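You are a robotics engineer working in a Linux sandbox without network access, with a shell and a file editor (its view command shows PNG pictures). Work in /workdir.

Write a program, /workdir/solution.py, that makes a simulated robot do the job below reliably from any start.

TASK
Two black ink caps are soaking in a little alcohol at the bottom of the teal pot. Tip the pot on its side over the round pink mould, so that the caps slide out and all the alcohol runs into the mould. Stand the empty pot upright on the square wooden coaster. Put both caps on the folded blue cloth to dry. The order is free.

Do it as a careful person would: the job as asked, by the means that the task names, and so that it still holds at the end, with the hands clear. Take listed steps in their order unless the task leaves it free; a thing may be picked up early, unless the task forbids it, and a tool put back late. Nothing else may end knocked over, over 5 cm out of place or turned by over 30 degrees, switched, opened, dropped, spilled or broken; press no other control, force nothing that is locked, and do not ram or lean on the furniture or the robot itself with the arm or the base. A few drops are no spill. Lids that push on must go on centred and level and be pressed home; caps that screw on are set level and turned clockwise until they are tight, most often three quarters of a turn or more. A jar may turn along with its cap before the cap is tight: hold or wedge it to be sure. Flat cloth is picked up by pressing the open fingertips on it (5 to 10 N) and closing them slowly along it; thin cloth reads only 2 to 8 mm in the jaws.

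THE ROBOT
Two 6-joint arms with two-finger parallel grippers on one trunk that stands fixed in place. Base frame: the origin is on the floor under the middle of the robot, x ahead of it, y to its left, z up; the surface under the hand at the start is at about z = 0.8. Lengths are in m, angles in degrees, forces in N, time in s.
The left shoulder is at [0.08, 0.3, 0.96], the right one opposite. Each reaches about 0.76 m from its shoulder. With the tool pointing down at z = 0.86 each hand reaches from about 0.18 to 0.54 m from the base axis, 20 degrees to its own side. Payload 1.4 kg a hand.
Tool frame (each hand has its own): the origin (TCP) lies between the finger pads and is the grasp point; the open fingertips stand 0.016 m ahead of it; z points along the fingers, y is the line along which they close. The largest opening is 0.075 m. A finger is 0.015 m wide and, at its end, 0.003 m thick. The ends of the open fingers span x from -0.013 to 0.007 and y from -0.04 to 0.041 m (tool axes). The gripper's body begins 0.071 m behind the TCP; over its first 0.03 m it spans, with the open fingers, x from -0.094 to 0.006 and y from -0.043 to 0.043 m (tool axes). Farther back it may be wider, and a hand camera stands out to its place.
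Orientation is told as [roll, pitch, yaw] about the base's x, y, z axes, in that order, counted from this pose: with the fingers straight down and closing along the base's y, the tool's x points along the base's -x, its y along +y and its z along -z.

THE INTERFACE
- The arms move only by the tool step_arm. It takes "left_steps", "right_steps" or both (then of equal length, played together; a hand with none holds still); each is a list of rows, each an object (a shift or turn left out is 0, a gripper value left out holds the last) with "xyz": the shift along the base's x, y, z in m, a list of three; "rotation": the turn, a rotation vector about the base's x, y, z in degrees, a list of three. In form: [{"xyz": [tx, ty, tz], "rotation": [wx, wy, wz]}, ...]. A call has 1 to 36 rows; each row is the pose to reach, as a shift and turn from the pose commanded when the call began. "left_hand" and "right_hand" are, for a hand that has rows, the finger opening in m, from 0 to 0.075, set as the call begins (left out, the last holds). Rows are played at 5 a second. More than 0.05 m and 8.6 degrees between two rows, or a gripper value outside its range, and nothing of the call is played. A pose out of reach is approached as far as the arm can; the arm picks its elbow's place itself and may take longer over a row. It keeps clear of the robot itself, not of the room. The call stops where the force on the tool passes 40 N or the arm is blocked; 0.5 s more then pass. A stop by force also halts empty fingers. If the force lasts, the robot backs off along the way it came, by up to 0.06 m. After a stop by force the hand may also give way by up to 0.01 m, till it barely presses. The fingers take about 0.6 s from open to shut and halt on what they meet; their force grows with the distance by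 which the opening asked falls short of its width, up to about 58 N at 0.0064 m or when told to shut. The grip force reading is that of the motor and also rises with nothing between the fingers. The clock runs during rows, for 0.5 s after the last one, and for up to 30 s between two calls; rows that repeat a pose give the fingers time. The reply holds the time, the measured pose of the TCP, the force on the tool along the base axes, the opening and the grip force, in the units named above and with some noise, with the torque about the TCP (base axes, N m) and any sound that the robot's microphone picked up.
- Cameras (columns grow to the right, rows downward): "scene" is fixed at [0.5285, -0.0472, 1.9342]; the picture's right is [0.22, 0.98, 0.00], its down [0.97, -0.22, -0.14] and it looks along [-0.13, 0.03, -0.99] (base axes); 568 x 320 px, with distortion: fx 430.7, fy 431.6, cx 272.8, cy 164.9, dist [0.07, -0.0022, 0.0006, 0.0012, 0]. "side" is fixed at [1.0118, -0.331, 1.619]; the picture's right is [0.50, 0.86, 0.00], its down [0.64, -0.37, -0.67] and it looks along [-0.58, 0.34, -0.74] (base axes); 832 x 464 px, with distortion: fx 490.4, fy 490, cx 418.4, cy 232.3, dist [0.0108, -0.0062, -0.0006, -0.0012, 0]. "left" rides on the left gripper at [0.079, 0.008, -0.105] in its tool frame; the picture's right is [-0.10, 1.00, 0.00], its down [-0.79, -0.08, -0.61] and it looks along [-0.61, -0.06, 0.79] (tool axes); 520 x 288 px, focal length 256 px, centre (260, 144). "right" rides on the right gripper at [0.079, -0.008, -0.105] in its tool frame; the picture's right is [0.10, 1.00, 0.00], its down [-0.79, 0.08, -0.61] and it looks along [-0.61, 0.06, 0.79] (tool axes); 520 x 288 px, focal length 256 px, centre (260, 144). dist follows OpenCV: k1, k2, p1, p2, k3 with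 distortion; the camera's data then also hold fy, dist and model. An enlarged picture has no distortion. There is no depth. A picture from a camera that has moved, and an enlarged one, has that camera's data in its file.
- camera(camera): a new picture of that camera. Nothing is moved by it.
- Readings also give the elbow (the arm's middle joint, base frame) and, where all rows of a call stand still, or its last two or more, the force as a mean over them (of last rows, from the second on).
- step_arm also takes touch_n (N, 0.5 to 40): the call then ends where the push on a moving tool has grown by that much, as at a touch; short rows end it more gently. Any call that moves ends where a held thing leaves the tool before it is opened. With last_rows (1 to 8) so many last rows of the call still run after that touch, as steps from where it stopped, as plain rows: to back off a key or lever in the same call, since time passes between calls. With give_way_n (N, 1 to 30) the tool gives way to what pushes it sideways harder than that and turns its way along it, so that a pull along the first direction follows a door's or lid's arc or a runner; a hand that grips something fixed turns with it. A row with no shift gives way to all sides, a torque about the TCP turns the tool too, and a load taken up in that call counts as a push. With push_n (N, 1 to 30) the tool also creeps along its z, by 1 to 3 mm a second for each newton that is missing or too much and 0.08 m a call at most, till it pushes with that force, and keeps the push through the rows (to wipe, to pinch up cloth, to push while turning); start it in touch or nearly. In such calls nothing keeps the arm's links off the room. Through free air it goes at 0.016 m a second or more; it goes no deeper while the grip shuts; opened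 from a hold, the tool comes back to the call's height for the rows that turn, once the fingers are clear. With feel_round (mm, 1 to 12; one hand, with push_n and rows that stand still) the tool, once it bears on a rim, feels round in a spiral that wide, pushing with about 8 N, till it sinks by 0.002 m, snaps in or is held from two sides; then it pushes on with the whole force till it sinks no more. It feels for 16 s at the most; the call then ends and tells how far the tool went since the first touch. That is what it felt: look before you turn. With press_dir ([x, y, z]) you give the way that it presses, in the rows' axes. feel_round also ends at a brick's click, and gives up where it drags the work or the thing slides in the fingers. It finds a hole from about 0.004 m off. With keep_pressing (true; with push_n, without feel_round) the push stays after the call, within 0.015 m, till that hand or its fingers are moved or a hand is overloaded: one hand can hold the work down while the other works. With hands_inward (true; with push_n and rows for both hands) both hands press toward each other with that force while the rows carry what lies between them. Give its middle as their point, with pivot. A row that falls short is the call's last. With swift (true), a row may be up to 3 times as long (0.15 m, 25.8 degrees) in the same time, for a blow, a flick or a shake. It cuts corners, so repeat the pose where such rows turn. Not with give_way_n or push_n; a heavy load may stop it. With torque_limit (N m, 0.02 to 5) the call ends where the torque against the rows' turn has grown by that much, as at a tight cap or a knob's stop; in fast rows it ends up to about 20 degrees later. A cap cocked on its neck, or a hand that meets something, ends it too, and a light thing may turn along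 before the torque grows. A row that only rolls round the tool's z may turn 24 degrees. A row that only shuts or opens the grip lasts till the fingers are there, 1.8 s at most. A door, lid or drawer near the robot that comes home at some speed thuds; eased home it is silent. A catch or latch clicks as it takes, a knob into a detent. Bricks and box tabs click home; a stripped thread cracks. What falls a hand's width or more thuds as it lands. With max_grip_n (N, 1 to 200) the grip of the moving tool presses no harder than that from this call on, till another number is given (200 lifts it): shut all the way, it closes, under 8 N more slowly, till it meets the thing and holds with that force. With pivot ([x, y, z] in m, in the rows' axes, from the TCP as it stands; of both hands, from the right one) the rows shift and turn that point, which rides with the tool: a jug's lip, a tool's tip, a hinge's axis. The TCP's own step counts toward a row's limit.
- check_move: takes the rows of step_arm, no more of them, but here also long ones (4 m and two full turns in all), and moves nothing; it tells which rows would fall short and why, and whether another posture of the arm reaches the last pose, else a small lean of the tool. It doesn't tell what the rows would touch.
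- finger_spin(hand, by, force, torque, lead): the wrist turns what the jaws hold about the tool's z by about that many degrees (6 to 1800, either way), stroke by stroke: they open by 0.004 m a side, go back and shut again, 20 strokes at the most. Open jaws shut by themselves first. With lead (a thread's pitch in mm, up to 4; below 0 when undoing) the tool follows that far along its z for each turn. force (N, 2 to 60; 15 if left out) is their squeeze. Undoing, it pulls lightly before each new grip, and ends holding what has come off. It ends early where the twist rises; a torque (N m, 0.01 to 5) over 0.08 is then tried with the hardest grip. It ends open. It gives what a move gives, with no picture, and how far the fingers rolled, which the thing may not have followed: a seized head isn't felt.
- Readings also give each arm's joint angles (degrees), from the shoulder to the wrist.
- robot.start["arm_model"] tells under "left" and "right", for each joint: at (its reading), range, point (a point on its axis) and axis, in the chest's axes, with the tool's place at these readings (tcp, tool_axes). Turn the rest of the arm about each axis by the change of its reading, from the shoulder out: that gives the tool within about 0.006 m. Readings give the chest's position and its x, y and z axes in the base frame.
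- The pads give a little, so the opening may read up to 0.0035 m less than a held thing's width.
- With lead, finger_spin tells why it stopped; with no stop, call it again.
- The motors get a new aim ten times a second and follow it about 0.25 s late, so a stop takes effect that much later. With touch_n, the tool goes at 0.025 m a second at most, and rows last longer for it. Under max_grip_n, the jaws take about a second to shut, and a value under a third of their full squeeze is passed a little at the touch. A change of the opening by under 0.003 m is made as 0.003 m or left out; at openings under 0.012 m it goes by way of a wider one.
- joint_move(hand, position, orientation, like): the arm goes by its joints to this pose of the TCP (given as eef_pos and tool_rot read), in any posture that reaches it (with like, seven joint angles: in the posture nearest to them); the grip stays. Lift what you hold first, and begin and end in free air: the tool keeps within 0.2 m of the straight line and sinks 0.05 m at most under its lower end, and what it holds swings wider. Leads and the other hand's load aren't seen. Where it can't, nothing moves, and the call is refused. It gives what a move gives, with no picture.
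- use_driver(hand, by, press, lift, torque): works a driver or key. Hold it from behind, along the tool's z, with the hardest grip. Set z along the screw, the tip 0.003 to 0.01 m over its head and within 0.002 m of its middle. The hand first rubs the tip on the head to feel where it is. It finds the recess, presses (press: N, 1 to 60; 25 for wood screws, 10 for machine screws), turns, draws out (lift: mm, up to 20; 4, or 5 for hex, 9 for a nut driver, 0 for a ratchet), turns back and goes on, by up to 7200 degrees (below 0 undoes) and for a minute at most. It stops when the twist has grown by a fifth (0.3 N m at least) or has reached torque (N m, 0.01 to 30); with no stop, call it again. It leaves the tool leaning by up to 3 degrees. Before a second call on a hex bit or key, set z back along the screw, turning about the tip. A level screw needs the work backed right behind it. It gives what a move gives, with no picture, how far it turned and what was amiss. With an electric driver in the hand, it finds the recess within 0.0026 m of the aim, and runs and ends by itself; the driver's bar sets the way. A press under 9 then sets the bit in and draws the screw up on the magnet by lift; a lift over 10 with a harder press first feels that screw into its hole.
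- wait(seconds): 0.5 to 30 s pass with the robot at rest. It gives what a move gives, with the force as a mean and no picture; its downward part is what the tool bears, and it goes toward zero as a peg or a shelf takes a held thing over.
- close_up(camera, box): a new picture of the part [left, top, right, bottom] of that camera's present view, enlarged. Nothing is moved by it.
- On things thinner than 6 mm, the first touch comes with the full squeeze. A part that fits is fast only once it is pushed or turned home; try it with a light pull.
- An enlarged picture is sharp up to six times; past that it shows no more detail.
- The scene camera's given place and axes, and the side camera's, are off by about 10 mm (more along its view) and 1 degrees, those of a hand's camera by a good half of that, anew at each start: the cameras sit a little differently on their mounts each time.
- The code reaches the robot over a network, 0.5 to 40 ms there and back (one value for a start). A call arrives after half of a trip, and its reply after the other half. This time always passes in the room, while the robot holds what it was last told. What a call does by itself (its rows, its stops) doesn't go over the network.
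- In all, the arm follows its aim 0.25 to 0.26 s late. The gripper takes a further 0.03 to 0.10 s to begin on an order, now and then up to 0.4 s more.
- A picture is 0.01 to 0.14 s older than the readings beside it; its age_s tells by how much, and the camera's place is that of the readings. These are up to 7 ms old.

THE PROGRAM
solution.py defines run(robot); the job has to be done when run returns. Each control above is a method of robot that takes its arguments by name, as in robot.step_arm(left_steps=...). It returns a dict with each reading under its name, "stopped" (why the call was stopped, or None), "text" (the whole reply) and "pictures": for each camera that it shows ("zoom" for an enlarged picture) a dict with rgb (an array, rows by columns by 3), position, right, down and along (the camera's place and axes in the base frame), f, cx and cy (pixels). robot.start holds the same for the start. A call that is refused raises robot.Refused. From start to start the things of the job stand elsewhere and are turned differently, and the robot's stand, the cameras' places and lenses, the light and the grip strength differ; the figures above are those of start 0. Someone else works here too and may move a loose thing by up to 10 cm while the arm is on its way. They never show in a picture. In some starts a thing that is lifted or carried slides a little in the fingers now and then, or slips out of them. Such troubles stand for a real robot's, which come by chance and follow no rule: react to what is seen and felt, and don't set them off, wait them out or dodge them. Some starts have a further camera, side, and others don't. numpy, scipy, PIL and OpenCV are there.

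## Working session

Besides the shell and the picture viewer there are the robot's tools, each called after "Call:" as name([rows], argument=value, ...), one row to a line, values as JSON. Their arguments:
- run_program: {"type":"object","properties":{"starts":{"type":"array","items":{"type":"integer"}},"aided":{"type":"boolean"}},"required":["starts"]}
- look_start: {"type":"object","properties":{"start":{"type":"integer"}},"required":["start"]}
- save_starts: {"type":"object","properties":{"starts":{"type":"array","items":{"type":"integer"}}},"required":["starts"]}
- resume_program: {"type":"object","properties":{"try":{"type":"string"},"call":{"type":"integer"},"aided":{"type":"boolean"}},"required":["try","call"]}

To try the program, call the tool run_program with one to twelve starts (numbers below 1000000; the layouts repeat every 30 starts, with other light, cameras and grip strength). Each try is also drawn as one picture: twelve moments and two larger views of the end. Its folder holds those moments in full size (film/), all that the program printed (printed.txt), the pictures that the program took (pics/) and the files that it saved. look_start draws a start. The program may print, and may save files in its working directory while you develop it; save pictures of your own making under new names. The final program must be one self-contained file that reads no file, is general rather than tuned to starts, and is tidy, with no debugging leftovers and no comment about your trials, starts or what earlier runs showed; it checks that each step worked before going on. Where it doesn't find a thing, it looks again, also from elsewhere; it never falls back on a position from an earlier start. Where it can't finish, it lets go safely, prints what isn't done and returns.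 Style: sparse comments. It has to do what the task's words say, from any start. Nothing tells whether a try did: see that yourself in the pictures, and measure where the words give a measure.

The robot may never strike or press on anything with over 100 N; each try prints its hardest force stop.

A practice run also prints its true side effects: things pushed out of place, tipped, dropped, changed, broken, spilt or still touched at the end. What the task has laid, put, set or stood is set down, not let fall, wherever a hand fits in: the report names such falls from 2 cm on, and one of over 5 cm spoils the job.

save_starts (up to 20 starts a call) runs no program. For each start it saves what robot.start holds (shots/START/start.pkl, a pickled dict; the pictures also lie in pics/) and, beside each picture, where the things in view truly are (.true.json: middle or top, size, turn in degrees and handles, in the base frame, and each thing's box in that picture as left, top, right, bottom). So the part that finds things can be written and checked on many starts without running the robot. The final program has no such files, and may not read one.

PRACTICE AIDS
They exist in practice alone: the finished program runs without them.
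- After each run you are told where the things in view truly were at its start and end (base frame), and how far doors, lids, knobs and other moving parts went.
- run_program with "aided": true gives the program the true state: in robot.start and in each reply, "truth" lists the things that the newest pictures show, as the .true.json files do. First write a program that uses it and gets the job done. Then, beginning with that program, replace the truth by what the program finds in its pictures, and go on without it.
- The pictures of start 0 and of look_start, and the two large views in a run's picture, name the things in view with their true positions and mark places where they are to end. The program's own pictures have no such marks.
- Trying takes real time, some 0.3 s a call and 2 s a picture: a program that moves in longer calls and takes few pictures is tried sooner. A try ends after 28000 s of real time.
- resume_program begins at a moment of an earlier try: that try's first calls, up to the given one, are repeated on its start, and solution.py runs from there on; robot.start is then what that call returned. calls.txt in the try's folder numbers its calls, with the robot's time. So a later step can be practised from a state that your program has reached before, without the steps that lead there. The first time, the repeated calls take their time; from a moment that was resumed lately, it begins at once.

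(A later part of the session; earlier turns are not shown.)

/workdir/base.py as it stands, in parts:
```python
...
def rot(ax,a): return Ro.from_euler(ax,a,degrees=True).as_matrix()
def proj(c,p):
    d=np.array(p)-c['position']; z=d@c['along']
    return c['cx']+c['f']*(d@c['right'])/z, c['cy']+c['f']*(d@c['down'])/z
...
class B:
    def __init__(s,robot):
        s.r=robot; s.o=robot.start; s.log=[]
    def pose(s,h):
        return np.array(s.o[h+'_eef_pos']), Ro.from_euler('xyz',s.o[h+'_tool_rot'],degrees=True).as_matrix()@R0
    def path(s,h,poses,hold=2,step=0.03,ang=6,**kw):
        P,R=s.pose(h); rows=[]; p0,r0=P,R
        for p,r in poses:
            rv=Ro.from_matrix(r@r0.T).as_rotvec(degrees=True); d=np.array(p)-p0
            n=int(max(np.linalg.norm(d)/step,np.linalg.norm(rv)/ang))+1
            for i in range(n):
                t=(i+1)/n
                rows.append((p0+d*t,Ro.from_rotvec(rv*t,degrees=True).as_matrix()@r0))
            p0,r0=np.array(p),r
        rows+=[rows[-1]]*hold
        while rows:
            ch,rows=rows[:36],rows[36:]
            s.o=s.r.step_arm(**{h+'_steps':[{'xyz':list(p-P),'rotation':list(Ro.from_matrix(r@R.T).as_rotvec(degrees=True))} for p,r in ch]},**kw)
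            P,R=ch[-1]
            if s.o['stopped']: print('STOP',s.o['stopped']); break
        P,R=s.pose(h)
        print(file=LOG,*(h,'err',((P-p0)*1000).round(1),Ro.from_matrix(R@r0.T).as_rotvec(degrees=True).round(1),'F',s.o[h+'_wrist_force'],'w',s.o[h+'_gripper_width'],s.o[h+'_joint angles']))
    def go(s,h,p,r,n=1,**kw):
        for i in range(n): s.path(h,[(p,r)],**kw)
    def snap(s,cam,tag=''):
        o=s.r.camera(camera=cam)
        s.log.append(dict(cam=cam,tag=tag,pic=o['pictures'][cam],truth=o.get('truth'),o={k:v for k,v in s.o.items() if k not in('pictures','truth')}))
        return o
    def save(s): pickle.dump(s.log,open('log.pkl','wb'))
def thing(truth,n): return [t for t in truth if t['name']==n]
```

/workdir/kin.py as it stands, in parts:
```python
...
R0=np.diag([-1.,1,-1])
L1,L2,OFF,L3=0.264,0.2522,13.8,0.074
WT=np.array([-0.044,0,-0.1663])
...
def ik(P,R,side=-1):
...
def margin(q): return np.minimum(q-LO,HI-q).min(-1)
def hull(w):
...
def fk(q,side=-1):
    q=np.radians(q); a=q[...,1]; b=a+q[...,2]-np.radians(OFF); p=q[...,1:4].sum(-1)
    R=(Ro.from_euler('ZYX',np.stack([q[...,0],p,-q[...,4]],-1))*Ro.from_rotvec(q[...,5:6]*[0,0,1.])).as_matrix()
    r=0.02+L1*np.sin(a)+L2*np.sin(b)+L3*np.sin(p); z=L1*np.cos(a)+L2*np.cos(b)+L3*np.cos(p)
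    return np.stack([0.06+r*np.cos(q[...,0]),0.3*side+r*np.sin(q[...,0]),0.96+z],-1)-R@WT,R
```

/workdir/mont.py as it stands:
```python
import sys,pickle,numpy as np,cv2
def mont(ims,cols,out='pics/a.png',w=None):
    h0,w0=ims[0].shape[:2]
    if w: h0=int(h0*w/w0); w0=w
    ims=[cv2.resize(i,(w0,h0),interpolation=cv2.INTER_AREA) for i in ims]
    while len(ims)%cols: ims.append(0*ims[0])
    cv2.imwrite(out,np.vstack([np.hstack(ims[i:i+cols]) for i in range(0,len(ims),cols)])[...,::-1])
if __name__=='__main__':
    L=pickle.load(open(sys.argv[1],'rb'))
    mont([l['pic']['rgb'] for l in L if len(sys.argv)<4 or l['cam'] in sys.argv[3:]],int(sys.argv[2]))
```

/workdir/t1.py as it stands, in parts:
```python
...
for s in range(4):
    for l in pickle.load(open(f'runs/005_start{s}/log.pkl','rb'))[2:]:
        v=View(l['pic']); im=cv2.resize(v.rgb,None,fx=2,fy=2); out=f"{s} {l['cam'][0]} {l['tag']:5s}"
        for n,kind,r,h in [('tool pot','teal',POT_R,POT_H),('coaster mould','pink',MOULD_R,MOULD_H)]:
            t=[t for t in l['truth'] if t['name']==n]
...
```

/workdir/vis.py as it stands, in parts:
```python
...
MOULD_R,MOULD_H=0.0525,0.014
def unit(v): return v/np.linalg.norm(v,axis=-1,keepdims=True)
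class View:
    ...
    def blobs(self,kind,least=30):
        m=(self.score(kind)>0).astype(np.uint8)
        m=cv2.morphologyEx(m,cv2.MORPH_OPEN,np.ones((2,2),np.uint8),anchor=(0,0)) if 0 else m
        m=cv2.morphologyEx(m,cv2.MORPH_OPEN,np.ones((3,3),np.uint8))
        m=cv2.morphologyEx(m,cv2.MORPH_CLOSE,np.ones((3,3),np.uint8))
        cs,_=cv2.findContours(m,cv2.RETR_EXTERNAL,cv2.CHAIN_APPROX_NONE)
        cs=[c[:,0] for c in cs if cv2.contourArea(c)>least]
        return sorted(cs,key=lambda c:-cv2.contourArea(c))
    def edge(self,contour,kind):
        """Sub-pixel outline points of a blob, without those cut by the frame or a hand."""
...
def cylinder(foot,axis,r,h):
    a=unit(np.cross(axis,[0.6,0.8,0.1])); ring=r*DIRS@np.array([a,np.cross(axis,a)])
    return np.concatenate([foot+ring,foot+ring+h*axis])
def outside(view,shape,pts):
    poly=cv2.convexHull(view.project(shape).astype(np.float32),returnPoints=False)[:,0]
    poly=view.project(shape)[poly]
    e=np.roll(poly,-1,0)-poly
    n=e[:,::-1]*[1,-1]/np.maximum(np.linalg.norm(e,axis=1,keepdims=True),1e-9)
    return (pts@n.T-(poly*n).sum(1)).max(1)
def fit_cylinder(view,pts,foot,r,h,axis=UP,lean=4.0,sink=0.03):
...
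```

```bash
cd /workdir; cat > t2.py <<'E'
from vis import *
from kin import *
import pickle
D={}
for s in (1,2,3,4):
    for l in pickle.load(open(f'runs/006_start{s}/log.pkl','rb'))+pickle.load(open(f'runs/005_start{s}/log.pkl','rb')) if s<4 else pickle.load(open(f'runs/006_start{s}/log.pkl','rb')):
        h=l['cam']
        if h=='scene': continue
        t=[t for t in l['truth'] if t['name']=='coaster mould']
        if not t: continue
        v=View(l['pic']); c=np.array(t[0]['centre']); c[2]=0.8
        b=v.blobs('pink')
        if not b: continue
        pts=v.edge(b[0],'pink')
        if len(pts)<60: continue
        f,ax,good,med=fit_cylinder(v,pts,c,MOULD_R,MOULD_H)
        if good<0.8 or ax[2]<0.98: continue
        P=np.array(l['o'][h+'_eef_pos']); R=Ro.from_euler('xyz',l['o'][h+'_tool_rot'],degrees=True).as_matrix()@R0
        D.setdefault((s,h),[]).append(dict(P=P,R=R,c=c,f=f,ax=ax,pts=pts,K=v.K,eye=v.eye,axes=v.axes,F=l['o'][h+'_wrist_force'],M=l['o'][h+'_moment']))
pickle.dump(D,open('D.pkl','wb'))
E
python3 t2.py; cat > t3.py <<'E'
from vis import *
from kin import *
import pickle,sys
np.set_printoptions(precision=1,suppress=True,linewidth=200)
D=pickle.load(open('D.pkl','rb'))
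def levers(q,side):
    P,R=fk(q,side); r=np.radians(q)
    com=P+R@np.array([-0.04,0,-0.11]); W=P+R@WT
    er=np.stack([np.cos(r[:,0]),np.sin(r[:,0]),0*r[:,0]],-1)
    rc=((com-[0.06,0.3*side,0])*er).sum(1)-0.02
    r3=L1*np.sin(r[:,1]); r4=r3+L2*np.sin(r[:,1]+r[:,2]-np.radians(OFF))
    p=r[:,1:4].sum(1)
    x0=er*np.cos(p)[:,None]+np.array([0,0,-1.])*np.sin(p)[:,None]
    tq=np.cross(com-W,[0,0,-1.])
    return np.stack([0*rc,rc+0.8*(r3+r4)/2+0.6*r3/2,rc-r3+0.8*(r4-r3)/2,rc-r4,-(tq*x0).sum(1),(tq*R[:,:,2]).sum(1)],-1)
for mode in(0,1):
  for (s,h),L in D.items():
    side=-1 if h=='right' else 1
    P=np.array([l['P'] for l in L]); R=np.array([l['R'] for l in L]); q=ik(P,R,side)
    c=np.array([l['c'] for l in L])+[0,0,0.007]
    ax=np.einsum('nji,nj->ni',R,np.array([l['ax'] for l in L]))
    f=np.einsum('nji,nj->ni',R,np.array([l['f']+0.007*l['ax'] for l in L])-P)
    cam=np.array([0.079,0.008*side,-0.105]); lv=levers(q,side)
    def res(x):
        Pt,Rt=fk(q+x[:6]+mode*lv*x[12:18],side)
        Rm=Ro.from_rotvec(x[9:12],degrees=True)
        ft=Rm.apply(f-cam)*(1+x[18]/100)+cam+x[6:9]/1000
        e=(Pt+np.einsum('nij,nj->ni',Rt,ft)-c)*1000
        a=np.degrees(np.einsum('nij,nj->ni',Rt,Rm.apply(ax))[:,:2])
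        return e,a
    def r(x):
        e,a=res(x); return np.r_[e.ravel()/1.0,a.ravel()/0.6,x[:6]/3,x[6:9]/4,x[9:12]/0.5,x[12:18]/5,x[18]/1]
    x=least_squares(r,np.zeros(19),loss='soft_l1',f_scale=1.5).x
    e0,a0=res(0*x); e,a=res(x)
    Pt,Rt=fk(q+x[:6]+mode*lv*x[12:18],side)
    print(s,h[0],len(L),'rms0',np.sqrt((e0**2).mean(0)),'rms',np.sqrt((e**2).mean(0)),np.sqrt((a**2).mean(0)),'dq',x[:6],'cam',x[6:9],x[9:12],'sag',x[12:18],x[18].round(1),'tcp',(Pt-P).mean(0)*1000,(Pt-P).std(0)*1000)
E
python3 t3.py
```

```text
1 r 18 rms0 [10.6 19.7 15. ] rms [ 6.3 15.8 11.8] [2.7 3.1] dq [-1.4  0.5  0.4  1.   1.5  4.9] cam [ 0.3 -0.   2.1] [0.2 0.2 0.1] sag [0. 0. 0. 0. 0. 0.] -1.5 tcp [-0.8 -5.5 -5.7] [2.9 1.9 3.2]
1 l 22 rms0 [11.3  5.6  8.2] rms [2.5 1.6 3.5] [2.3 1.7] dq [-1.3  0.1  0.1 -1.6  2.4  0.1] cam [ 0.5  5.4 -1. ] [-0.  -0.6 -0.1] sag [-0.  0.  0.  0.  0.  0.] -0.7 tcp [ 3.8 -5.   0.9] [1.1 1.5 2. ]
2 r 11 rms0 [ 8.3  9.7 16.2] rms [1.8 2.2 1.7] [1.1 1.4] dq [-0.1  1.2 -1.2  2.6 -1.6  1.1] cam [-1.3  2.6  9.2] [ 0.7 -0.3 -0. ] sag [0. 0. 0. 0. 0. 0.] -0.0 tcp [-0.2 -6.4 -5.6] [1.4 1.2 2.3]
2 l 22 rms0 [3.7 7.6 5.7] rms [0.6 0.9 1.4] [1.  1.7] dq [-0.4  0.2 -0.2 -0.1  1.6  0.8] cam [ 6.3 -0.7 -1.7] [ 0.  -0.5  0.1] sag [0. 0. 0. 0. 0. 0.] -0.6 tcp [2.3 0.8 1.2] [0.5 1.3 1.6]
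3 r 21 rms0 [14.4 20.1 15.8] rms [2.5 1.5 3.1] [1.  0.8] dq [-1.3  0.8 -0.4  2.9  0.1 -3.9] cam [ 0.8  3.  -7.1] [ 0.   1.2 -0.2] sag [0. 0. 0. 0. 0. 0.] 1.6 tcp [ -1.4 -13.7  -5.2] [4.  1.7 3.2]
3 l 23 rms0 [10.4  8.2  3.6] rms [3.4 0.7 1.9] [1.7 0.9] dq [ 0.2  0.4 -0.5  1.  -0.2  2.8] cam [ 3.9  2.3 -0.8] [-0.4 -0.1  0. ] sag [0. 0. 0. 0. 0. 0.] -0.9 tcp [-0.7  3.1 -0.7] [1.2 0.7 0.8]
4 r 17 rms0 [ 9.4 18.1  6.9] rms [2.7 7.9 5.1] [2.  1.4] dq [ 0.4  0.1  0.6 -0.4 -1.6 -1.5] cam [ 6.2  2.9 -6.4] [-0.8  0.1 -0.1] sag [0. 0. 0. 0. 0. 0.] -2.0 tcp [ 0.9 -2.3 -4.6] [1.4 0.7 2. ]
4 l 18 rms0 [8.5 8.2 4.5] rms [2.8 0.9 1.9] [1.6 0.9] dq [-0.5 -0.3  0.4 -1.3  0.2  0.5] cam [-1.5 -2.3  2.1] [-0.8 -0.9  0.1] sag [0. 0. 0. 0. 0. 0.] -0.3 tcp [ 0.9 -3.7  0.3] [1.  0.7 0.9]
1 r 18 rms0 [10.6 19.7 15. ] rms [ 6.2 15.9 11.5] [2.7 3.1] dq [-1.4  0.7 -1.   1.   1.5  4.8] cam [ 1.  -0.1  0.7] [0.2 0.1 0.1] sag [  0.    0.6   2.6  -1.5 -10.1   0.2] -1.7 tcp [ 0.5 -4.5 -7.3] [2.7 2.  3.3]
1 l 22 rms0 [11.3  5.6  8.2] rms [2.5 1.4 3.3] [2.3 1.8] dq [-1.3 -1.4 -0.1 -2.   2.3  0.3] cam [-0.6  5.2  0.3] [-0.1 -0.4 -0.1] sag [-0.   1.7  1.9  3.  -1.1  0. ] -0.7 tcp [ 2.6 -4.   2.1] [1.2 1.5 2.1]
2 r 11 rms0 [ 8.3  9.7 16.2] rms [1.3 2.  1.3] [1.1 1.3] dq [-0.1  0.9 -3.   2.5 -1.9  1. ] cam [-1.2  2.1 10.8] [ 0.4 -0.5 -0. ] sag [-0.   0.4  3.6 11.5  0.9  0. ] -0.1 tcp [-0.2 -6.8 -4.4] [1.2 1.1 2.9]
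2 l 22 rms0 [3.7 7.6 5.7] rms [0.6 0.8 1.4] [1.  1.8] dq [-0.4 -0.5  0.2 -0.2  1.6  0.9] cam [ 5.8 -0.6 -0.9] [ 0.1 -0.4  0.1] sag [ 0.   0.8 -0.6  3.7  2.   0. ] -0.6 tcp [1.8 1.2 2. ] [0.5 1.4 1.6]
3 r 21 rms0 [14.4 20.1 15.8] rms [1.5 1.2 1.9] [0.9 0.6] dq [-1.4  2.4 -2.3  3.4  0.2 -4.1] cam [ 2.8  2.8 -7.3] [ 0.   0.9 -0.2] sag [  0.   -1.    1.2   9.2 -12.1  -0.1] 1.6 tcp [  0.9 -12.9  -5.5] [3.9 1.6 4.1]
3 l 23 rms0 [10.4  8.2  3.6] rms [3.4 0.8 1.6] [1.7 0.9] dq [ 0.2  0.2 -2.7  1.1 -0.2  3. ] cam [ 3.7  1.9 -0.1] [-0.4 -0.1  0. ] sag [ 0.   0.3  5.3 -0.1 -0.1 -0.1] -1.0 tcp [-0.7  3.2 -0.3] [1.2 0.8 1.2]
4 r 17 rms0 [ 9.4 18.1  6.9] rms [2.6 8.  5.3] [2.  1.4] dq [ 0.4 -0.4 -0.  -0.4 -1.7 -1.4] cam [ 6.1  2.8 -5.6] [-0.8  0.2 -0.1] sag [-0.   0.6  1.6  2.2  1.5  0.1] -2.0 tcp [ 0.4 -2.4 -4. ] [1.2 0.9 2. ]
4 l 18 rms0 [8.5 8.2 4.5] rms [2.7 0.8 1.9] [1.6 0.9] dq [-0.5 -0.8 -0.4 -1.4  0.2  0.6] cam [-2.5 -2.5  1.7] [-0.8 -0.7  0.1] sag [-0.   0.7  3.  -5.6 -0.1 -0. ] -0.3 tcp [ 0.6 -3.3 -0.1] [0.9 0.6 0.8]
```

```bash
cd /workdir; cat > t4.py <<'E'
from vis import *
from kin import *
import pickle,sys
np.set_printoptions(precision=1,suppress=True,linewidth=200)
D=pickle.load(open('D.pkl','rb'))
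exec(open('t3.py').read().split("for mode")[0].split("D=pickle.load(open('D.pkl','rb'))")[1])
class V(View):
    def __init__(s,l): s.K=l['K']; s.eye=l['eye']; s.axes=l['axes']
for (s,h),L in D.items():
    side=-1 if h=='right' else 1
    P=np.array([l['P'] for l in L]); R=np.array([l['R'] for l in L]); q=ik(P,R,side)
    c=np.array([l['c'] for l in L])+[0,0,0.007]
    f0=np.array([l['f']+0.007*l['ax'] for l in L]); a0=np.array([l['ax'] for l in L])
    S=[]
    for l,f,a in zip(L,f0,a0):
        v=V(l)
        def r(x):
            ax=unit(a+np.radians([x[3],x[4],0])); return outside(v,cylinder(f+x[:3]/1000-0.007*ax,ax,MOULD_R,MOULD_H),l['pts'])
        r0=r(np.zeros(5)); ok=abs(r0)<1
        J=np.stack([(r(0.3*e)-r(-0.3*e))/0.6 for e in np.eye(5)],1)[ok]
        C=np.linalg.inv(J.T@J/ok.sum()*20/0.3**2+1e-4*np.eye(5))
        S.append(C)
    S=np.array(S); Wt=np.linalg.cholesky(np.linalg.inv(S+np.diag([.7,.7,.7,.3,.3])**2)).transpose(0,2,1)
    ax=np.einsum('nji,nj->ni',R,a0); f=np.einsum('nji,nj->ni',R,f0-P)
    cam=np.array([0.079,0.008*side,-0.105]); lv=levers(q,side)
    for mode in (0,1):
        def res(x):
            Pt,Rt=fk(q+x[:6]+mode*lv*x[12:18],side)
            Rm=Ro.from_rotvec(x[9:12],degrees=True)
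            ft=Rm.apply(f-cam)*(1+x[18]/100)+cam+x[6:9]/1000
            e=(Pt+np.einsum('nij,nj->ni',Rt,ft)-c)*1000
            a=np.degrees(np.einsum('nij,nj->ni',Rt,Rm.apply(ax))[:,:2])
            return np.c_[e,a]
        def r(x):
            e=np.einsum('nij,nj->ni',Wt,res(x)); n=np.linalg.norm(e,axis=1,keepdims=True)/3
            return np.r_[(e*np.sqrt(np.log1p(n*n))/n).ravel(),x[:6]/3,x[6:9]/4,x[9:12]/0.5,x[12:18]/8,x[18]/1]
        x=least_squares(r,np.zeros(19)).x
        e=res(x)
        Pt,Rt=fk(q+x[:6]+mode*lv*x[12:18],side)
        print(s,h[0],len(L),'med',np.median(abs(e),0),'dq',x[:6],'cam',x[6:9],x[9:12],'sag',x[12:18],x[18].round(1),'tcp',(Pt-P).mean(0)*1000,(Pt-P).std(0)*1000)
        if (s,h)==(1,'right') and mode==0:
            for i in range(len(L)): print('   ',q[i].round(),e[i],np.sqrt(np.diag(S[i])),len(L[i]['pts']))
E
python3 t4.py
```

```text
1 r 18 med [1.2 0.9 1.1 0.6 0.5] dq [-1.5  0.4  0.3  1.1  1.5  5. ] cam [1.7 0.4 1.2] [0.3 0.1 0.1] sag [0. 0. 0. 0. 0. 0.] -0.8 tcp [-0.8 -5.9 -4.9] [2.9 2.  3.3]
    [ 68.  33.  79.  46. -42. -83.] [-0.1 -1.1  4.5  5.5 -4.3] [0.2 0.1 0.6 1.2 0.8] 248
    [ 35.   4. 106.  39.  19.  19.] [ 1.2 -0.2  0.1  0.4  0. ] [0.5 0.5 0.6 0.3 0.4] 214
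    [ 60.  25.  74.  65. -18. -11.] [-0.4  0.5  1.3  0.5 -0.3] [0.5 0.4 0.7 0.4 0.5] 226
    [ 56.  18.  94.  48. -29.  11.] [ 1.5 -1.5  0.1  0.3 -0.3] [0.4 0.4 0.5 0.3 0.3] 225
    [ 45.   1. 114.  24. -10.  -8.] [ 0.9  1.5 -1.1 -0.  -0.5] [0.4 0.6 0.5 0.3 0.2] 237
    [12. 36. 67. 68. 47. -9.] [ 23.1  66.6 -42.2   9.    4.8] [1.6 3.6 2.8 0.9 0.7] 66
    [ 66.  33.  70.  75. -33.   6.] [-1.1 -0.4  0.8  0.8  0. ] [0.6 0.4 0.7 0.4 0.4] 208
    [34. 47. 48. 71.  7. 71.] [ 0.9 -1.9  2.4  3.4 -2.2] [0.7 0.4 1.2 1.3 2.3] 99
    [ 53.  15.  83.  59. -20.  60.] [-1.7 -0.1  2.5  1.2  0.3] [1.1 0.1 0.8 0.8 0.6] 144
    [ 37.  -0. 106.  43.  16. -43.] [ 0.8  0.5 -0.3  0.2 -0.3] [0.3 1.2 1.  0.4 0.4] 189
    [ 43.   7. 103.  32.   6.  60.] [-0.1  1.   0.3  0.5 -0.1] [0.5 0.2 0.6 0.4 0.4] 253
    [ 29.   6. 103.  36.  18.  54.] [-2.3 -2.   3.7 -0.6  2.3] [2.6 1.2 3.4 0.7 1.4] 146
    [ 11.  10. 116.  39.  39.  84.] [ 1.5  2.4 -6.1  1.8 -4.6] [0.5 0.6 1.3 1.2 0.8] 160
    [24. 22. 84. 47. 25. 31.] [ 12.4  13.6 -25.7  -2.1 -10.2] [2.4 2.2 4.2 1.4 2.2] 105
    [34. 21. 83. 60.  0. -0.] [-1.8  0.3 -0.3  0.7  0.5] [0.3 0.7 0.7 0.4 0.3] 216
    [ 34. -14. 147.  -8.  -0.   0.] [ 1.2 -0.5 -1.1  0.1 -0.3] [0.5 0.8 0.3 0.2 0.2] 236
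    [ 34.  -2. 152. -25.   0.  -0.] [-0.5  0.7 -0.7  0.1 -0.4] [0.5 0.8 0.2 0.2 0.1] 236
    [ 34.   6. 146. -27.  -1.   0.] [-1.3  0.9 -0.4  0.  -0.5] [0.4 0.7 0.2 0.1 0.1] 277
1 r 18 med [0.8 0.8 0.7 0.5 0.4] dq [-1.5 -0.1 -0.4  1.   1.4  4.9] cam [1.8 0.5 1.4] [0.2 0.1 0.1] sag [-0.   1.1  1.6  3.4 -3.5  0.1] -1.0 tcp [-0.4 -5.6 -5.2] [2.9 1.9 3.2]
1 l 22 med [0.6 1.  1.1 0.6 0.6] dq [-1.4  0.   0.3 -1.8  2.6 -0.1] cam [ 0.4  5.  -1.4] [ 0.1 -0.6 -0.2] sag [0. 0. 0. 0. 0. 0.] -0.7 tcp [ 3.7 -4.8  0.4] [1.1 1.5 2. ]
1 l 22 med [0.8 0.8 0.9 0.7 0.7] dq [-1.3 -0.8 -0.3 -2.   2.5  0. ] cam [-0.5  4.5 -1.7] [-0.1 -0.5 -0.2] sag [ 0.   1.1  2.6 -1.8 -2.2  0.3] -0.7 tcp [ 3.3 -4.3  0.2] [1.  1.5 2.1]
2 r 11 med [1.1 1.5 1.2 0.6 0.4] dq [-0.3  1.  -0.9  2.3 -1.4  0.1] cam [-2.7  0.   6.9] [0.2 0.1 0. ] sag [0. 0. 0. 0. 0. 0.] 0.7 tcp [ 0.2 -7.4 -5.7] [1.4 1.  2.2]
2 r 11 med [0.7 1.6 1.1 0.5 0.4] dq [-0.2  0.8 -1.5  1.8 -1.9  0.4] cam [-3.  -0.1  8.5] [-0.2 -0.2  0. ] sag [-0.   0.2  1.4 11.4 -1.7  0.1] 0.5 tcp [ 0.  -7.8 -5.5] [1.3 0.8 3. ]
2 l 22 med [0.4 0.9 0.8 0.4 0.5] dq [-0.5  0.1 -0.1 -0.1  1.7  0.8] cam [ 6.6 -0.2 -1.5] [ 0.2 -0.5  0. ] sag [0. 0. 0. 0. 0. 0.] -0.6 tcp [2.1 0.5 1.4] [0.5 1.3 1.7]
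2 l 22 med [0.4 0.8 0.7 0.4 0.5] dq [-0.5 -0.4 -0.3 -0.3  1.7  0.8] cam [ 6.1 -0.  -1.7] [ 0.2 -0.4  0. ] sag [-0.   0.7  1.   0.1 -0.9  0.3] -0.6 tcp [1.9 0.8 1.3] [0.5 1.3 1.8]
3 r 21 med [1.8 1.2 1.7 0.7 0.6] dq [-1.2  0.7 -0.5  3.1 -0.  -4.4] cam [ 1.5  2.1 -4.8] [-0.2  1.  -0.2] sag [0. 0. 0. 0. 0. 0.] 1.4 tcp [ -1.5 -14.2  -4.3] [4.3 1.7 3.4]
3 r 21 med [1.  0.6 1.1 0.4 0.5] dq [-1.3  2.4 -1.7  3.3  0.1 -3.9] cam [ 2.8  2.7 -7.2] [-0.   0.9 -0.2] sag [ -0.   -1.3   0.3   8.  -13.1  -0.1] 1.7 tcp [  0.6 -12.9  -5.6] [4.  1.6 4.2]
3 l 23 med [0.6 0.5 1.  0.3 0.6] dq [ 0.2  0.3 -0.3  0.8 -0.1  2.9] cam [ 3.3  2.3 -0.3] [-0.3 -0.1  0. ] sag [0. 0. 0. 0. 0. 0.] -1.1 tcp [-0.8  3.1 -1.3] [1.2 0.7 0.8]
3 l 23 med [0.9 0.8 0.5 0.3 0.5] dq [ 0.2  0.3 -2.7  1.  -0.2  3.1] cam [ 3.7  2.1 -0.4] [-0.3 -0.1  0. ] sag [ 0.   0.2  5.2 -0.1 -0.9 -0.4] -1.0 tcp [-0.4  3.1 -0.9] [1.2 0.7 1.2]
4 r 17 med [1.1 1.3 1.  0.2 0.7] dq [ 0.3 -0.   0.6 -0.3 -1.6 -1.1] cam [ 6.9  4.5 -7.4] [-0.5  0.2 -0.2] sag [0. 0. 0. 0. 0. 0.] -1.1 tcp [ 0.7 -2.6 -3.7] [1.3 0.7 1.9]
4 r 17 med [1.  0.9 1.1 0.2 0.6] dq [ 0.4 -0.4  0.6 -0.3 -1.6 -1.1] cam [ 7.   4.5 -5.9] [-0.4  0.2 -0.2] sag [-0.   0.6 -0.5  6.9  2.1  0.3] -1.3 tcp [ 0.4 -2.7 -2.5] [1.  0.9 2. ]
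4 l 18 med [0.9 0.7 1.3 0.6 0.6] dq [-0.6 -0.4  0.6 -1.6  0.3  0.8] cam [-2.8 -2.5  2.1] [-0.8 -0.7  0.1] sag [0. 0. 0. 0. 0. 0.] -0.6 tcp [ 1.1 -3.7  0. ] [1.1 0.8 1. ]
4 l 18 med [0.9 0.9 0.9 0.6 0.6] dq [-0.5 -1.1  0.8 -2.   0.2  0.8] cam [-4.1 -2.8  1.4] [-0.9 -0.4  0.1] sag [ 0.   1.1  1.  -2.9 -1.8  0.1] -0.7 tcp [ 0.8 -3.1 -1. ] [1.  0.7 1.2]
```

```bash
cd /workdir; cat > plan.py <<'E'
def Rz(a): return Ro.from_rotvec(np.asarray(a,float)[...,None]*[0,0,1.],degrees=True).as_matrix() if np.ndim(a)<2 else Rz(np.ravel(a)).reshape(*np.shape(a),3,3)
def Ry(a): return Ro.from_rotvec(np.asarray(a,float)[...,None]*[0,1.,0],degrees=True).as_matrix()
def pour_plan(mould,al,hg,thetas,zlip,side=-1):
    G,F=np.meshgrid(np.arange(-180,180,4.),np.arange(-180,180,4.),indexing='ij')
    H=hull(0.068); Rg=Ry(-al)@R0; tg=np.array([0,0,hg])
    RG,RF=Rz(G),Rz(F); st=[]
    for th,zl in zip(thetas,zlip):
        Rd=RG@Ry(th); Rp=Rd@RF
        lip=np.array([*mould[:2],0.8+zl])-0.018*RG[...,0]
        P=lip-Rd@np.array([0.034,0,0.075])+Rp@tg; R=Rp@Rg
        q=ik(P,R,side); m=margin(q)
        cl=(P[...,2,None]+R[...,2,:]@H.T).min(-1)-0.8
        cost=np.exp(np.clip((12-m)/4,-20,20))+np.exp(np.clip((0.015-cl)/0.004,-20,20))
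        st.append((P,R,q,m,cl,cost))
    J=st[0][5]; back=[]
    sh=[(a,b) for a in range(-3,4) for b in range(-3,4)]
    for k in range(1,len(st)):
        c=np.stack([np.roll(J,s,(0,1))+((st[k][2]-np.roll(st[k-1][2],s,(0,1)))**2).sum(-1)/400+0.02*(s[0]**2+s[1]**2) for s in sh])
        back.append(c.argmin(0)); J=c.min(0)+st[k][5]
    i=np.array(np.unravel_index(J.argmin(),J.shape)); out=[]
    for k in range(len(st)-1,-1,-1):
        out.append([x[tuple(i)] for x in st[k]]+[G[tuple(i)],F[tuple(i)]])
        if k: i=(i-sh[back[k-1][tuple(i)]])%len(G)
    return out[::-1]
E
cat kin.py plan.py > t5.py; cat >> t5.py <<'E'
np.set_printoptions(precision=0,suppress=True,linewidth=200)
th=np.array([0,15,30,45,60,70,80,90,100,110,120,130])
zl=np.interp(th,[0,30,60,90,115,130],[0.11,0.10,0.065,0.032,0.03,0.046])
for m in[(0.411,0.06),(0.556,0.093)]:
  for t,o in zip(th,pour_plan(m,60,0.055,th,zl)): print(t,o[0]*1000,o[2],round(o[3]),round(o[4]*1000),o[6:])
E
time python3 t5.py
```

```text
0 [371.  93. 890.] [ 66.  45.  73.  47. -59.  74.] 29 60 [np.float64(-40.0), np.float64(24.0)]
15 [368.  96. 894.] [ 62.  41.  74.  48. -44.  74.] 40 75 [np.float64(-40.0), np.float64(24.0)]
30 [367.  97. 900.] [ 57.  38.  75.  48. -28.  74.] 40 75 [np.float64(-40.0), np.float64(24.0)]
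45 [371.  99. 892.] [ 52.  38.  76.  47. -14.  79.] 39 65 [np.float64(-44.0), np.float64(24.0)]
60 [373.  96. 884.] [46. 40. 74. 48.  1. 80.] 38 58 [np.float64(-44.0), np.float64(20.0)]
70 [376.  94. 879.] [42. 42. 76. 46. 12. 80.] 38 51 [np.float64(-44.0), np.float64(20.0)]
80 [382.  92. 873.] [39. 45. 73. 48. 21. 84.] 34 46 [np.float64(-48.0), np.float64(16.0)]
90 [388.  90. 866.] [36. 49. 73. 48. 30. 88.] 30 41 [np.float64(-52.0), np.float64(12.0)]
100 [393.  86. 868.] [33. 52. 72. 48. 40. 91.] 27 44 [np.float64(-56.0), np.float64(8.0)]
110 [398.  82. 869.] [31. 55. 72. 47. 50. 93.] 25 31 [np.float64(-60.0), np.float64(4.0)]
120 [403.  76. 875.] [29. 57. 73. 46. 60. 95.] 23 22 [np.float64(-64.0), np.float64(0.0)]
130 [406.  70. 885.] [27. 59. 73. 45. 70. 93.] 18 16 [np.float64(-64.0), np.float64(0.0)]
0 [591.  54. 890.] [ 25.  64.  43.  29.  45. -36.] 29 60 [np.float64(132.0), np.float64(-52.0)]
15 [593.  51. 894.] [ 28.  61.  44.  33.  33. -46.] 30 72 [np.float64(132.0), np.float64(-52.0)]
30 [594.  50. 900.] [ 31.  58.  47.  33.  20. -54.] 33 70 [np.float64(132.0), np.float64(-52.0)]
45 [594.  51. 892.] [ 35.  59.  46.  36.   8. -64.] 32 58 [np.float64(132.0), np.float64(-48.0)]
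60 [594.  57. 884.] [ 38.  61.  45.  36.  -2. -76.] 31 49 [np.float64(136.0), np.float64(-44.0)]
70 [593.  62. 879.] [ 40.  62.  45.  36.  -8. -85.] 31 44 [np.float64(140.0), np.float64(-40.0)]
80 [589.  65. 873.] [ 43.  65.  44.  36. -18. -90.] 28 37 [np.float64(140.0), np.float64(-36.0)]
90 [585.  69. 866.] [ 45.  68.  42.  36. -28. -94.] 24 31 [np.float64(140.0), np.float64(-32.0)]
100 [580.  73. 868.] [ 48.  73.  37.  38. -38. -98.] 20 26 [np.float64(140.0), np.float64(-28.0)]
110 [576.  78. 869.] [  50.   80.   26.   44.  -46. -106.] 12 16 [np.float64(144.0), np.float64(-20.0)]
120 [571.  82. 875.] [  51.   77.   38.   29.  -56. -112.] 6 6 [np.float64(144.0), np.float64(-20.0)]
130 [565.  86. 885.] [  53.   81.   33.   26.  -66. -119.] -1 4 [np.float64(144.0), np.float64(-16.0)]
real	0m1.437s
user	0m1.445s
sys	0m0.137s
```

```bash
cd /workdir; python3 - <<'E'
b=open('base.py').read()
b=b.replace("            P,R=ch[-1]\n","            s.moves.append((h,ch[-1][0]-P,ch[-1][1]@R.T,s.pose(h),s.o['stopped'],s.o[h+'_wrist_force']))\n            P,R=ch[-1]\n").replace("s.log=[]","s.log=[]; s.moves=[]").replace("def save(s): ","def save(s): pickle.dump(s.moves,open('moves.pkl','wb')); ")
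b=b.replace("    def save(s)","""    def zoom(s,cam,p,r,tag=''):
        c=s.r.start['pictures'][cam]; u,v=proj(c,p); r=r*c['f']/np.linalg.norm(c['position']-p)
        o=s.r.close_up(camera=cam,box=[int(u-r*1.78),int(v-r),int(u+r*1.78),int(v+r)])
        s.log.append(dict(cam=cam,tag=tag,pic=o['pictures']['zoom'],truth=o.get('truth'),o={k:v for k,v in s.o.items() if k not in('pictures','truth')}))
        return o
    def save(s)""")
open('base.py','w').write(b)
E
cat kin.py base.py plan.py > solution.py; cat >> solution.py <<'E'
DQ=np.array([-1.5,0.4,0.3,1.1,1.5,5.0])
def rd(P,R): return fk(ik(P,R)-DQ)
def run(robot):
    b=B(robot); T=robot.start['truth']; h='right'
    pot=np.array(thing(T,'tool pot')[0]['centre']); pot[2]=0.8
    m=np.array(thing(T,'coaster mould')[0]['centre']); m[2]=0.8
    P,R=b.pose('left'); b.go('left',P+[-0.05,0.12,0.08],R)
    P,R=b.pose(h); b.go(h,P+[0,0,0.06],R)
    az=20; al=60; hg=0.055
    e=rot('z',az)[:,0]; Rg=rot('z',az)@rot('y',-al)@R0
    b.go(h,*rd(pot-0.08*e+[0,0,0.11],Rg))
    b.go(h,*rd(pot-0.07*e+[0,0,hg+0.005],Rg),3); b.snap(h)
    b.go(h,*rd(pot-0.035*e+[0,0,hg],Rg),2); b.snap(h)
    b.go(h,*rd(pot+[0,0,hg],Rg),2); b.snap(h)
    b.path(h,[b.pose(h)],right_hand=0.0,max_grip_n=35,hold=8)
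    o=b.snap(h); print(thing(o['truth'],'tool pot'),b.o['right_gripper_width'],b.o['right_gripper_force'])
    b.go(h,*rd(pot+[0,0,hg+0.04],Rg),2)
    th=np.array([0,15,30,45,60,70,80,90,95,100,105,110,115,120,125,130])
    zl=np.interp(th,[0,30,60,90,115,130],[0.115,0.10,0.065,0.034,0.034,0.05])
    for t,p in zip(th,pour_plan(m,al,hg,th,zl)):
        b.go(h,*rd(p[0],p[1]),2 if t in(0,60) else 1,ang=3)
        if t>=45:
            o=b.zoom('scene',m+[0,0,0.03],0.09,str(t))
            print(t,b.o['time_s'],[(x['name'][:4],x['centre'],x['tilt']) for x in o['truth'] if x['name'] in('tool pot','ink bottle cap') and np.linalg.norm(np.array(x['centre'])-m)<0.15],[l for l in b.o['text'].split('\n') if 'sound' in l or 'hear' in l])
            if t in(90,110): b.snap(h)
    P,R=b.pose(h); b.go(h,P+[0,0,0.03],R)
    o=b.zoom('scene',m+[0,0,0.03],0.09); print([x for x in o['truth'] if np.linalg.norm(np.array(x['centre'])-m)<0.15])
    b.save()
E
```

```text
(no output)
```

Call:
run_program(starts=[1], aided=true)

```text
start 1: the program ran to its end; ended at 57 s after 52 calls; force stops 0; side effects: tool pot tipped; tool pot is still touched; picture: runs/007_start1/film.png
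truly, at the start (base frame, m): tool pot middle [0.43, -0.05, 0.837], turned -90.0 degrees; coaster mould middle [0.411, 0.06, 0.807], turned -178.0 degrees; wooden coaster middle [0.444, -0.211, 0.806], turned 172.0 degrees; ink bottle cap middle [0.43, -0.063, 0.821], turned -90.0 degrees; folded cleaning cloth middle [0.38, 0.387, 0.81], turned -47.0 degrees; ink bottle cap middle [0.565, -0.346, 0.873], turned -86.0 degrees; white ink bottle middle [0.565, -0.346, 0.843], turned -86.0 degrees; mixing cup middle [0.565, 0.37, 0.833], turned -94.0 degrees; ink bottle cap middle [0.561, -0.401, 0.873], turned -71.0 degrees; teal ink bottle middle [0.561, -0.401, 0.843], turned -71.0 degrees; ink bottle cap middle [0.561, -0.458, 0.873], turned -70.0 degrees; blue ink bottle middle [0.561, -0.458, 0.843], turned -70.0 degrees; mixing cup middle [0.575, 0.455, 0.833], turned -108.0 degrees; red ink bottle middle [0.647, -0.373, 0.843], turned -89.0 degrees; ink bottle cap middle [0.563, -0.519, 0.873], turned -89.0 degrees; ink bottle cap middle [0.646, -0.429, 0.873], turned -69.0 degrees
truly, at the end (base frame, m): tool pot middle [0.432, 0.049, 0.917], turned 77.0 degrees; coaster mould middle [0.411, 0.06, 0.807], turned -178.0 degrees; wooden coaster middle [0.444, -0.211, 0.806], turned 172.0 degrees; ink bottle cap middle [0.418, 0.055, 0.813], turned 77.0 degrees; folded cleaning cloth middle [0.38, 0.387, 0.81], turned -47.0 degrees; ink bottle cap middle [0.387, 0.082, 0.821], turned 43.0 degrees; mixing cup middle [0.565, 0.37, 0.833], turned -94.0 degrees; mixing cup middle [0.575, 0.455, 0.833], turned -108.0 degrees; turner arm middle [0.7, 0.045, 0.896], turned 90.0 degrees; cup turner middle [0.699, 0.133, 0.869], turned -90.0 degrees; black tumbler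 middle [0.7, -0.065, 0.895], turned 90.0 degrees; drive socket middle [0.7, 0.203, 0.896], turned to 0.0 degrees (shut 0.0, open 360.0); sponge middle [0.57, 0.61, 0.816]; turner switch middle [0.7, 0.254, 0.941], turned to -12.0 degrees (shut -12.0, open 12.0); parchment sheet middle [0.715, -0.111, 0.801], its own corners [[0.552, 0.072, 0.8], [0.574, -0.312, 0.805], [0.879, -0.294, 0.805], [0.856, 0.09, 0.8]], 100% lying open; cup turner cord middle [0.729, 0.524, 0.808]
truly, parts that move: turner switch turns from -12 (shut) to 12 (open) degrees: -12 at the start, -12 to -12 on the way, -12 at the end; drive socket turns from 0 (shut) to 360 (open) degrees: 0 at the start, 0 to 0 on the way, 0 at the end
[{'name': 'tool pot', 'centre': [0.43, -0.049, 0.838], 'size': [0.068, 0.068, 0.075], 'yaw': -90.0, 'tilt': 0, 'foot_top_z': [0.8, 0.875]}] 0.0672 33.7
45 35.6 [('tool', [0.462, 0.012, 0.886], 45), ('ink ', [0.471, 0.021, 0.865], 57)] []
60 38.9 [('tool', [0.46, 0.011, 0.876], 61), ('ink ', [0.472, 0.016, 0.856], 72)] []
70 40.6 [('tool', [0.459, 0.016, 0.877], 70), ('ink ', [0.474, 0.018, 0.858], 81)] []
80 42.6 [('tool', [0.46, 0.019, 0.869], 80), ('ink ', [0.475, 0.02, 0.85], 97)] []
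90 44.3 [('tool', [0.457, 0.026, 0.87], 91), ('ink ', [0.474, 0.025, 0.853], 107)] []
95 45.7 [('tool', [0.455, 0.03, 0.873], 96), ('ink ', [0.473, 0.028, 0.857], 112)] []
100 47.0 [('tool', [0.452, 0.031, 0.876], 101), ('ink ', [0.471, 0.029, 0.862], 118)] []
105 48.3 [('tool', [0.449, 0.034, 0.88], 106), ('ink ', [0.469, 0.031, 0.867], 127)] []
110 49.9 [('tool', [0.447, 0.037, 0.879], 111), ('ink ', [0.468, 0.034, 0.867], 131)] []
115 51.4 [('tool', [0.446, 0.043, 0.883], 115), ('ink ', [0.464, 0.041, 0.871], 135)] []
120 52.8 [('tool', [0.441, 0.044, 0.889], 121), ('ink ', [0.395, 0.066, 0.822], 163), ('ink ', [0.381, 0.084, 0.823], 18)] []
125 54.1 [('tool', [0.437, 0.046, 0.895], 126), ('ink ', [0.418, 0.055, 0.813], 105), ('ink ', [0.387, 0.082, 0.821], 0)] []
130 55.4 [('tool', [0.434, 0.049, 0.904], 131), ('ink ', [0.418, 0.055, 0.813], 105), ('ink ', [0.387, 0.082, 0.821], 0)] []
[{'name': 'tool pot', 'centre': [0.432, 0.049, 0.917], 'size': [0.068, 0.068, 0.075], 'yaw': 77.0, 'tilt': 131, 'foot_top_z': [0.86, 0.975]}, {'name': 'coaster mould', 'centre': [0.411, 0.06, 0.807], 'size': [0.106, 0.105, 0.014], 'yaw': -178.0, 'tilt': 0, 'foot_top_z': [0.8, 0.814]}, {'name': 'ink bottle cap', 'centre': [0.418, 0.055, 0.813], 'size': [0.022, 0.021, 0.034], 'yaw': 77.0, 'tilt': 105, 'foot_top_z': [0.794, 0.832]}, {'name': 'ink bottle cap', 'centre': [0.387, 0.082, 0.821], 'size': [0.022, 0.021, 0.034], 'yaw': 43.0, 'tilt': 0, 'foot_top_z': [0.804, 0.838]}]
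```

```bash
cd /workdir; python3 - <<'E'
import pickle,sys
from mont import mont
L=pickle.load(open('/workdir/runs/007_start1/log.pkl','rb'))
print([(i,l['cam'],l['tag']) for i,l in enumerate(L)])
mont([L[i]['pic']['rgb'] for i in (2,3,5,7,8,9,10,13,15,16,17,19)],3,w=520)
E
```

```text
[(0, 'right', ''), (1, 'right', ''), (2, 'right', ''), (3, 'right', ''), (4, 'scene', '45'), (5, 'scene', '60'), (6, 'scene', '70'), (7, 'scene', '80'), (8, 'scene', '90'), (9, 'right', ''), (10, 'scene', '95'), (11, 'scene', '100'), (12, 'scene', '105'), (13, 'scene', '110'), (14, 'right', ''), (15, 'scene', '115'), (16, 'scene', '120'), (17, 'scene', '125'), (18, 'scene', '130'), (19, 'scene', '')]
```

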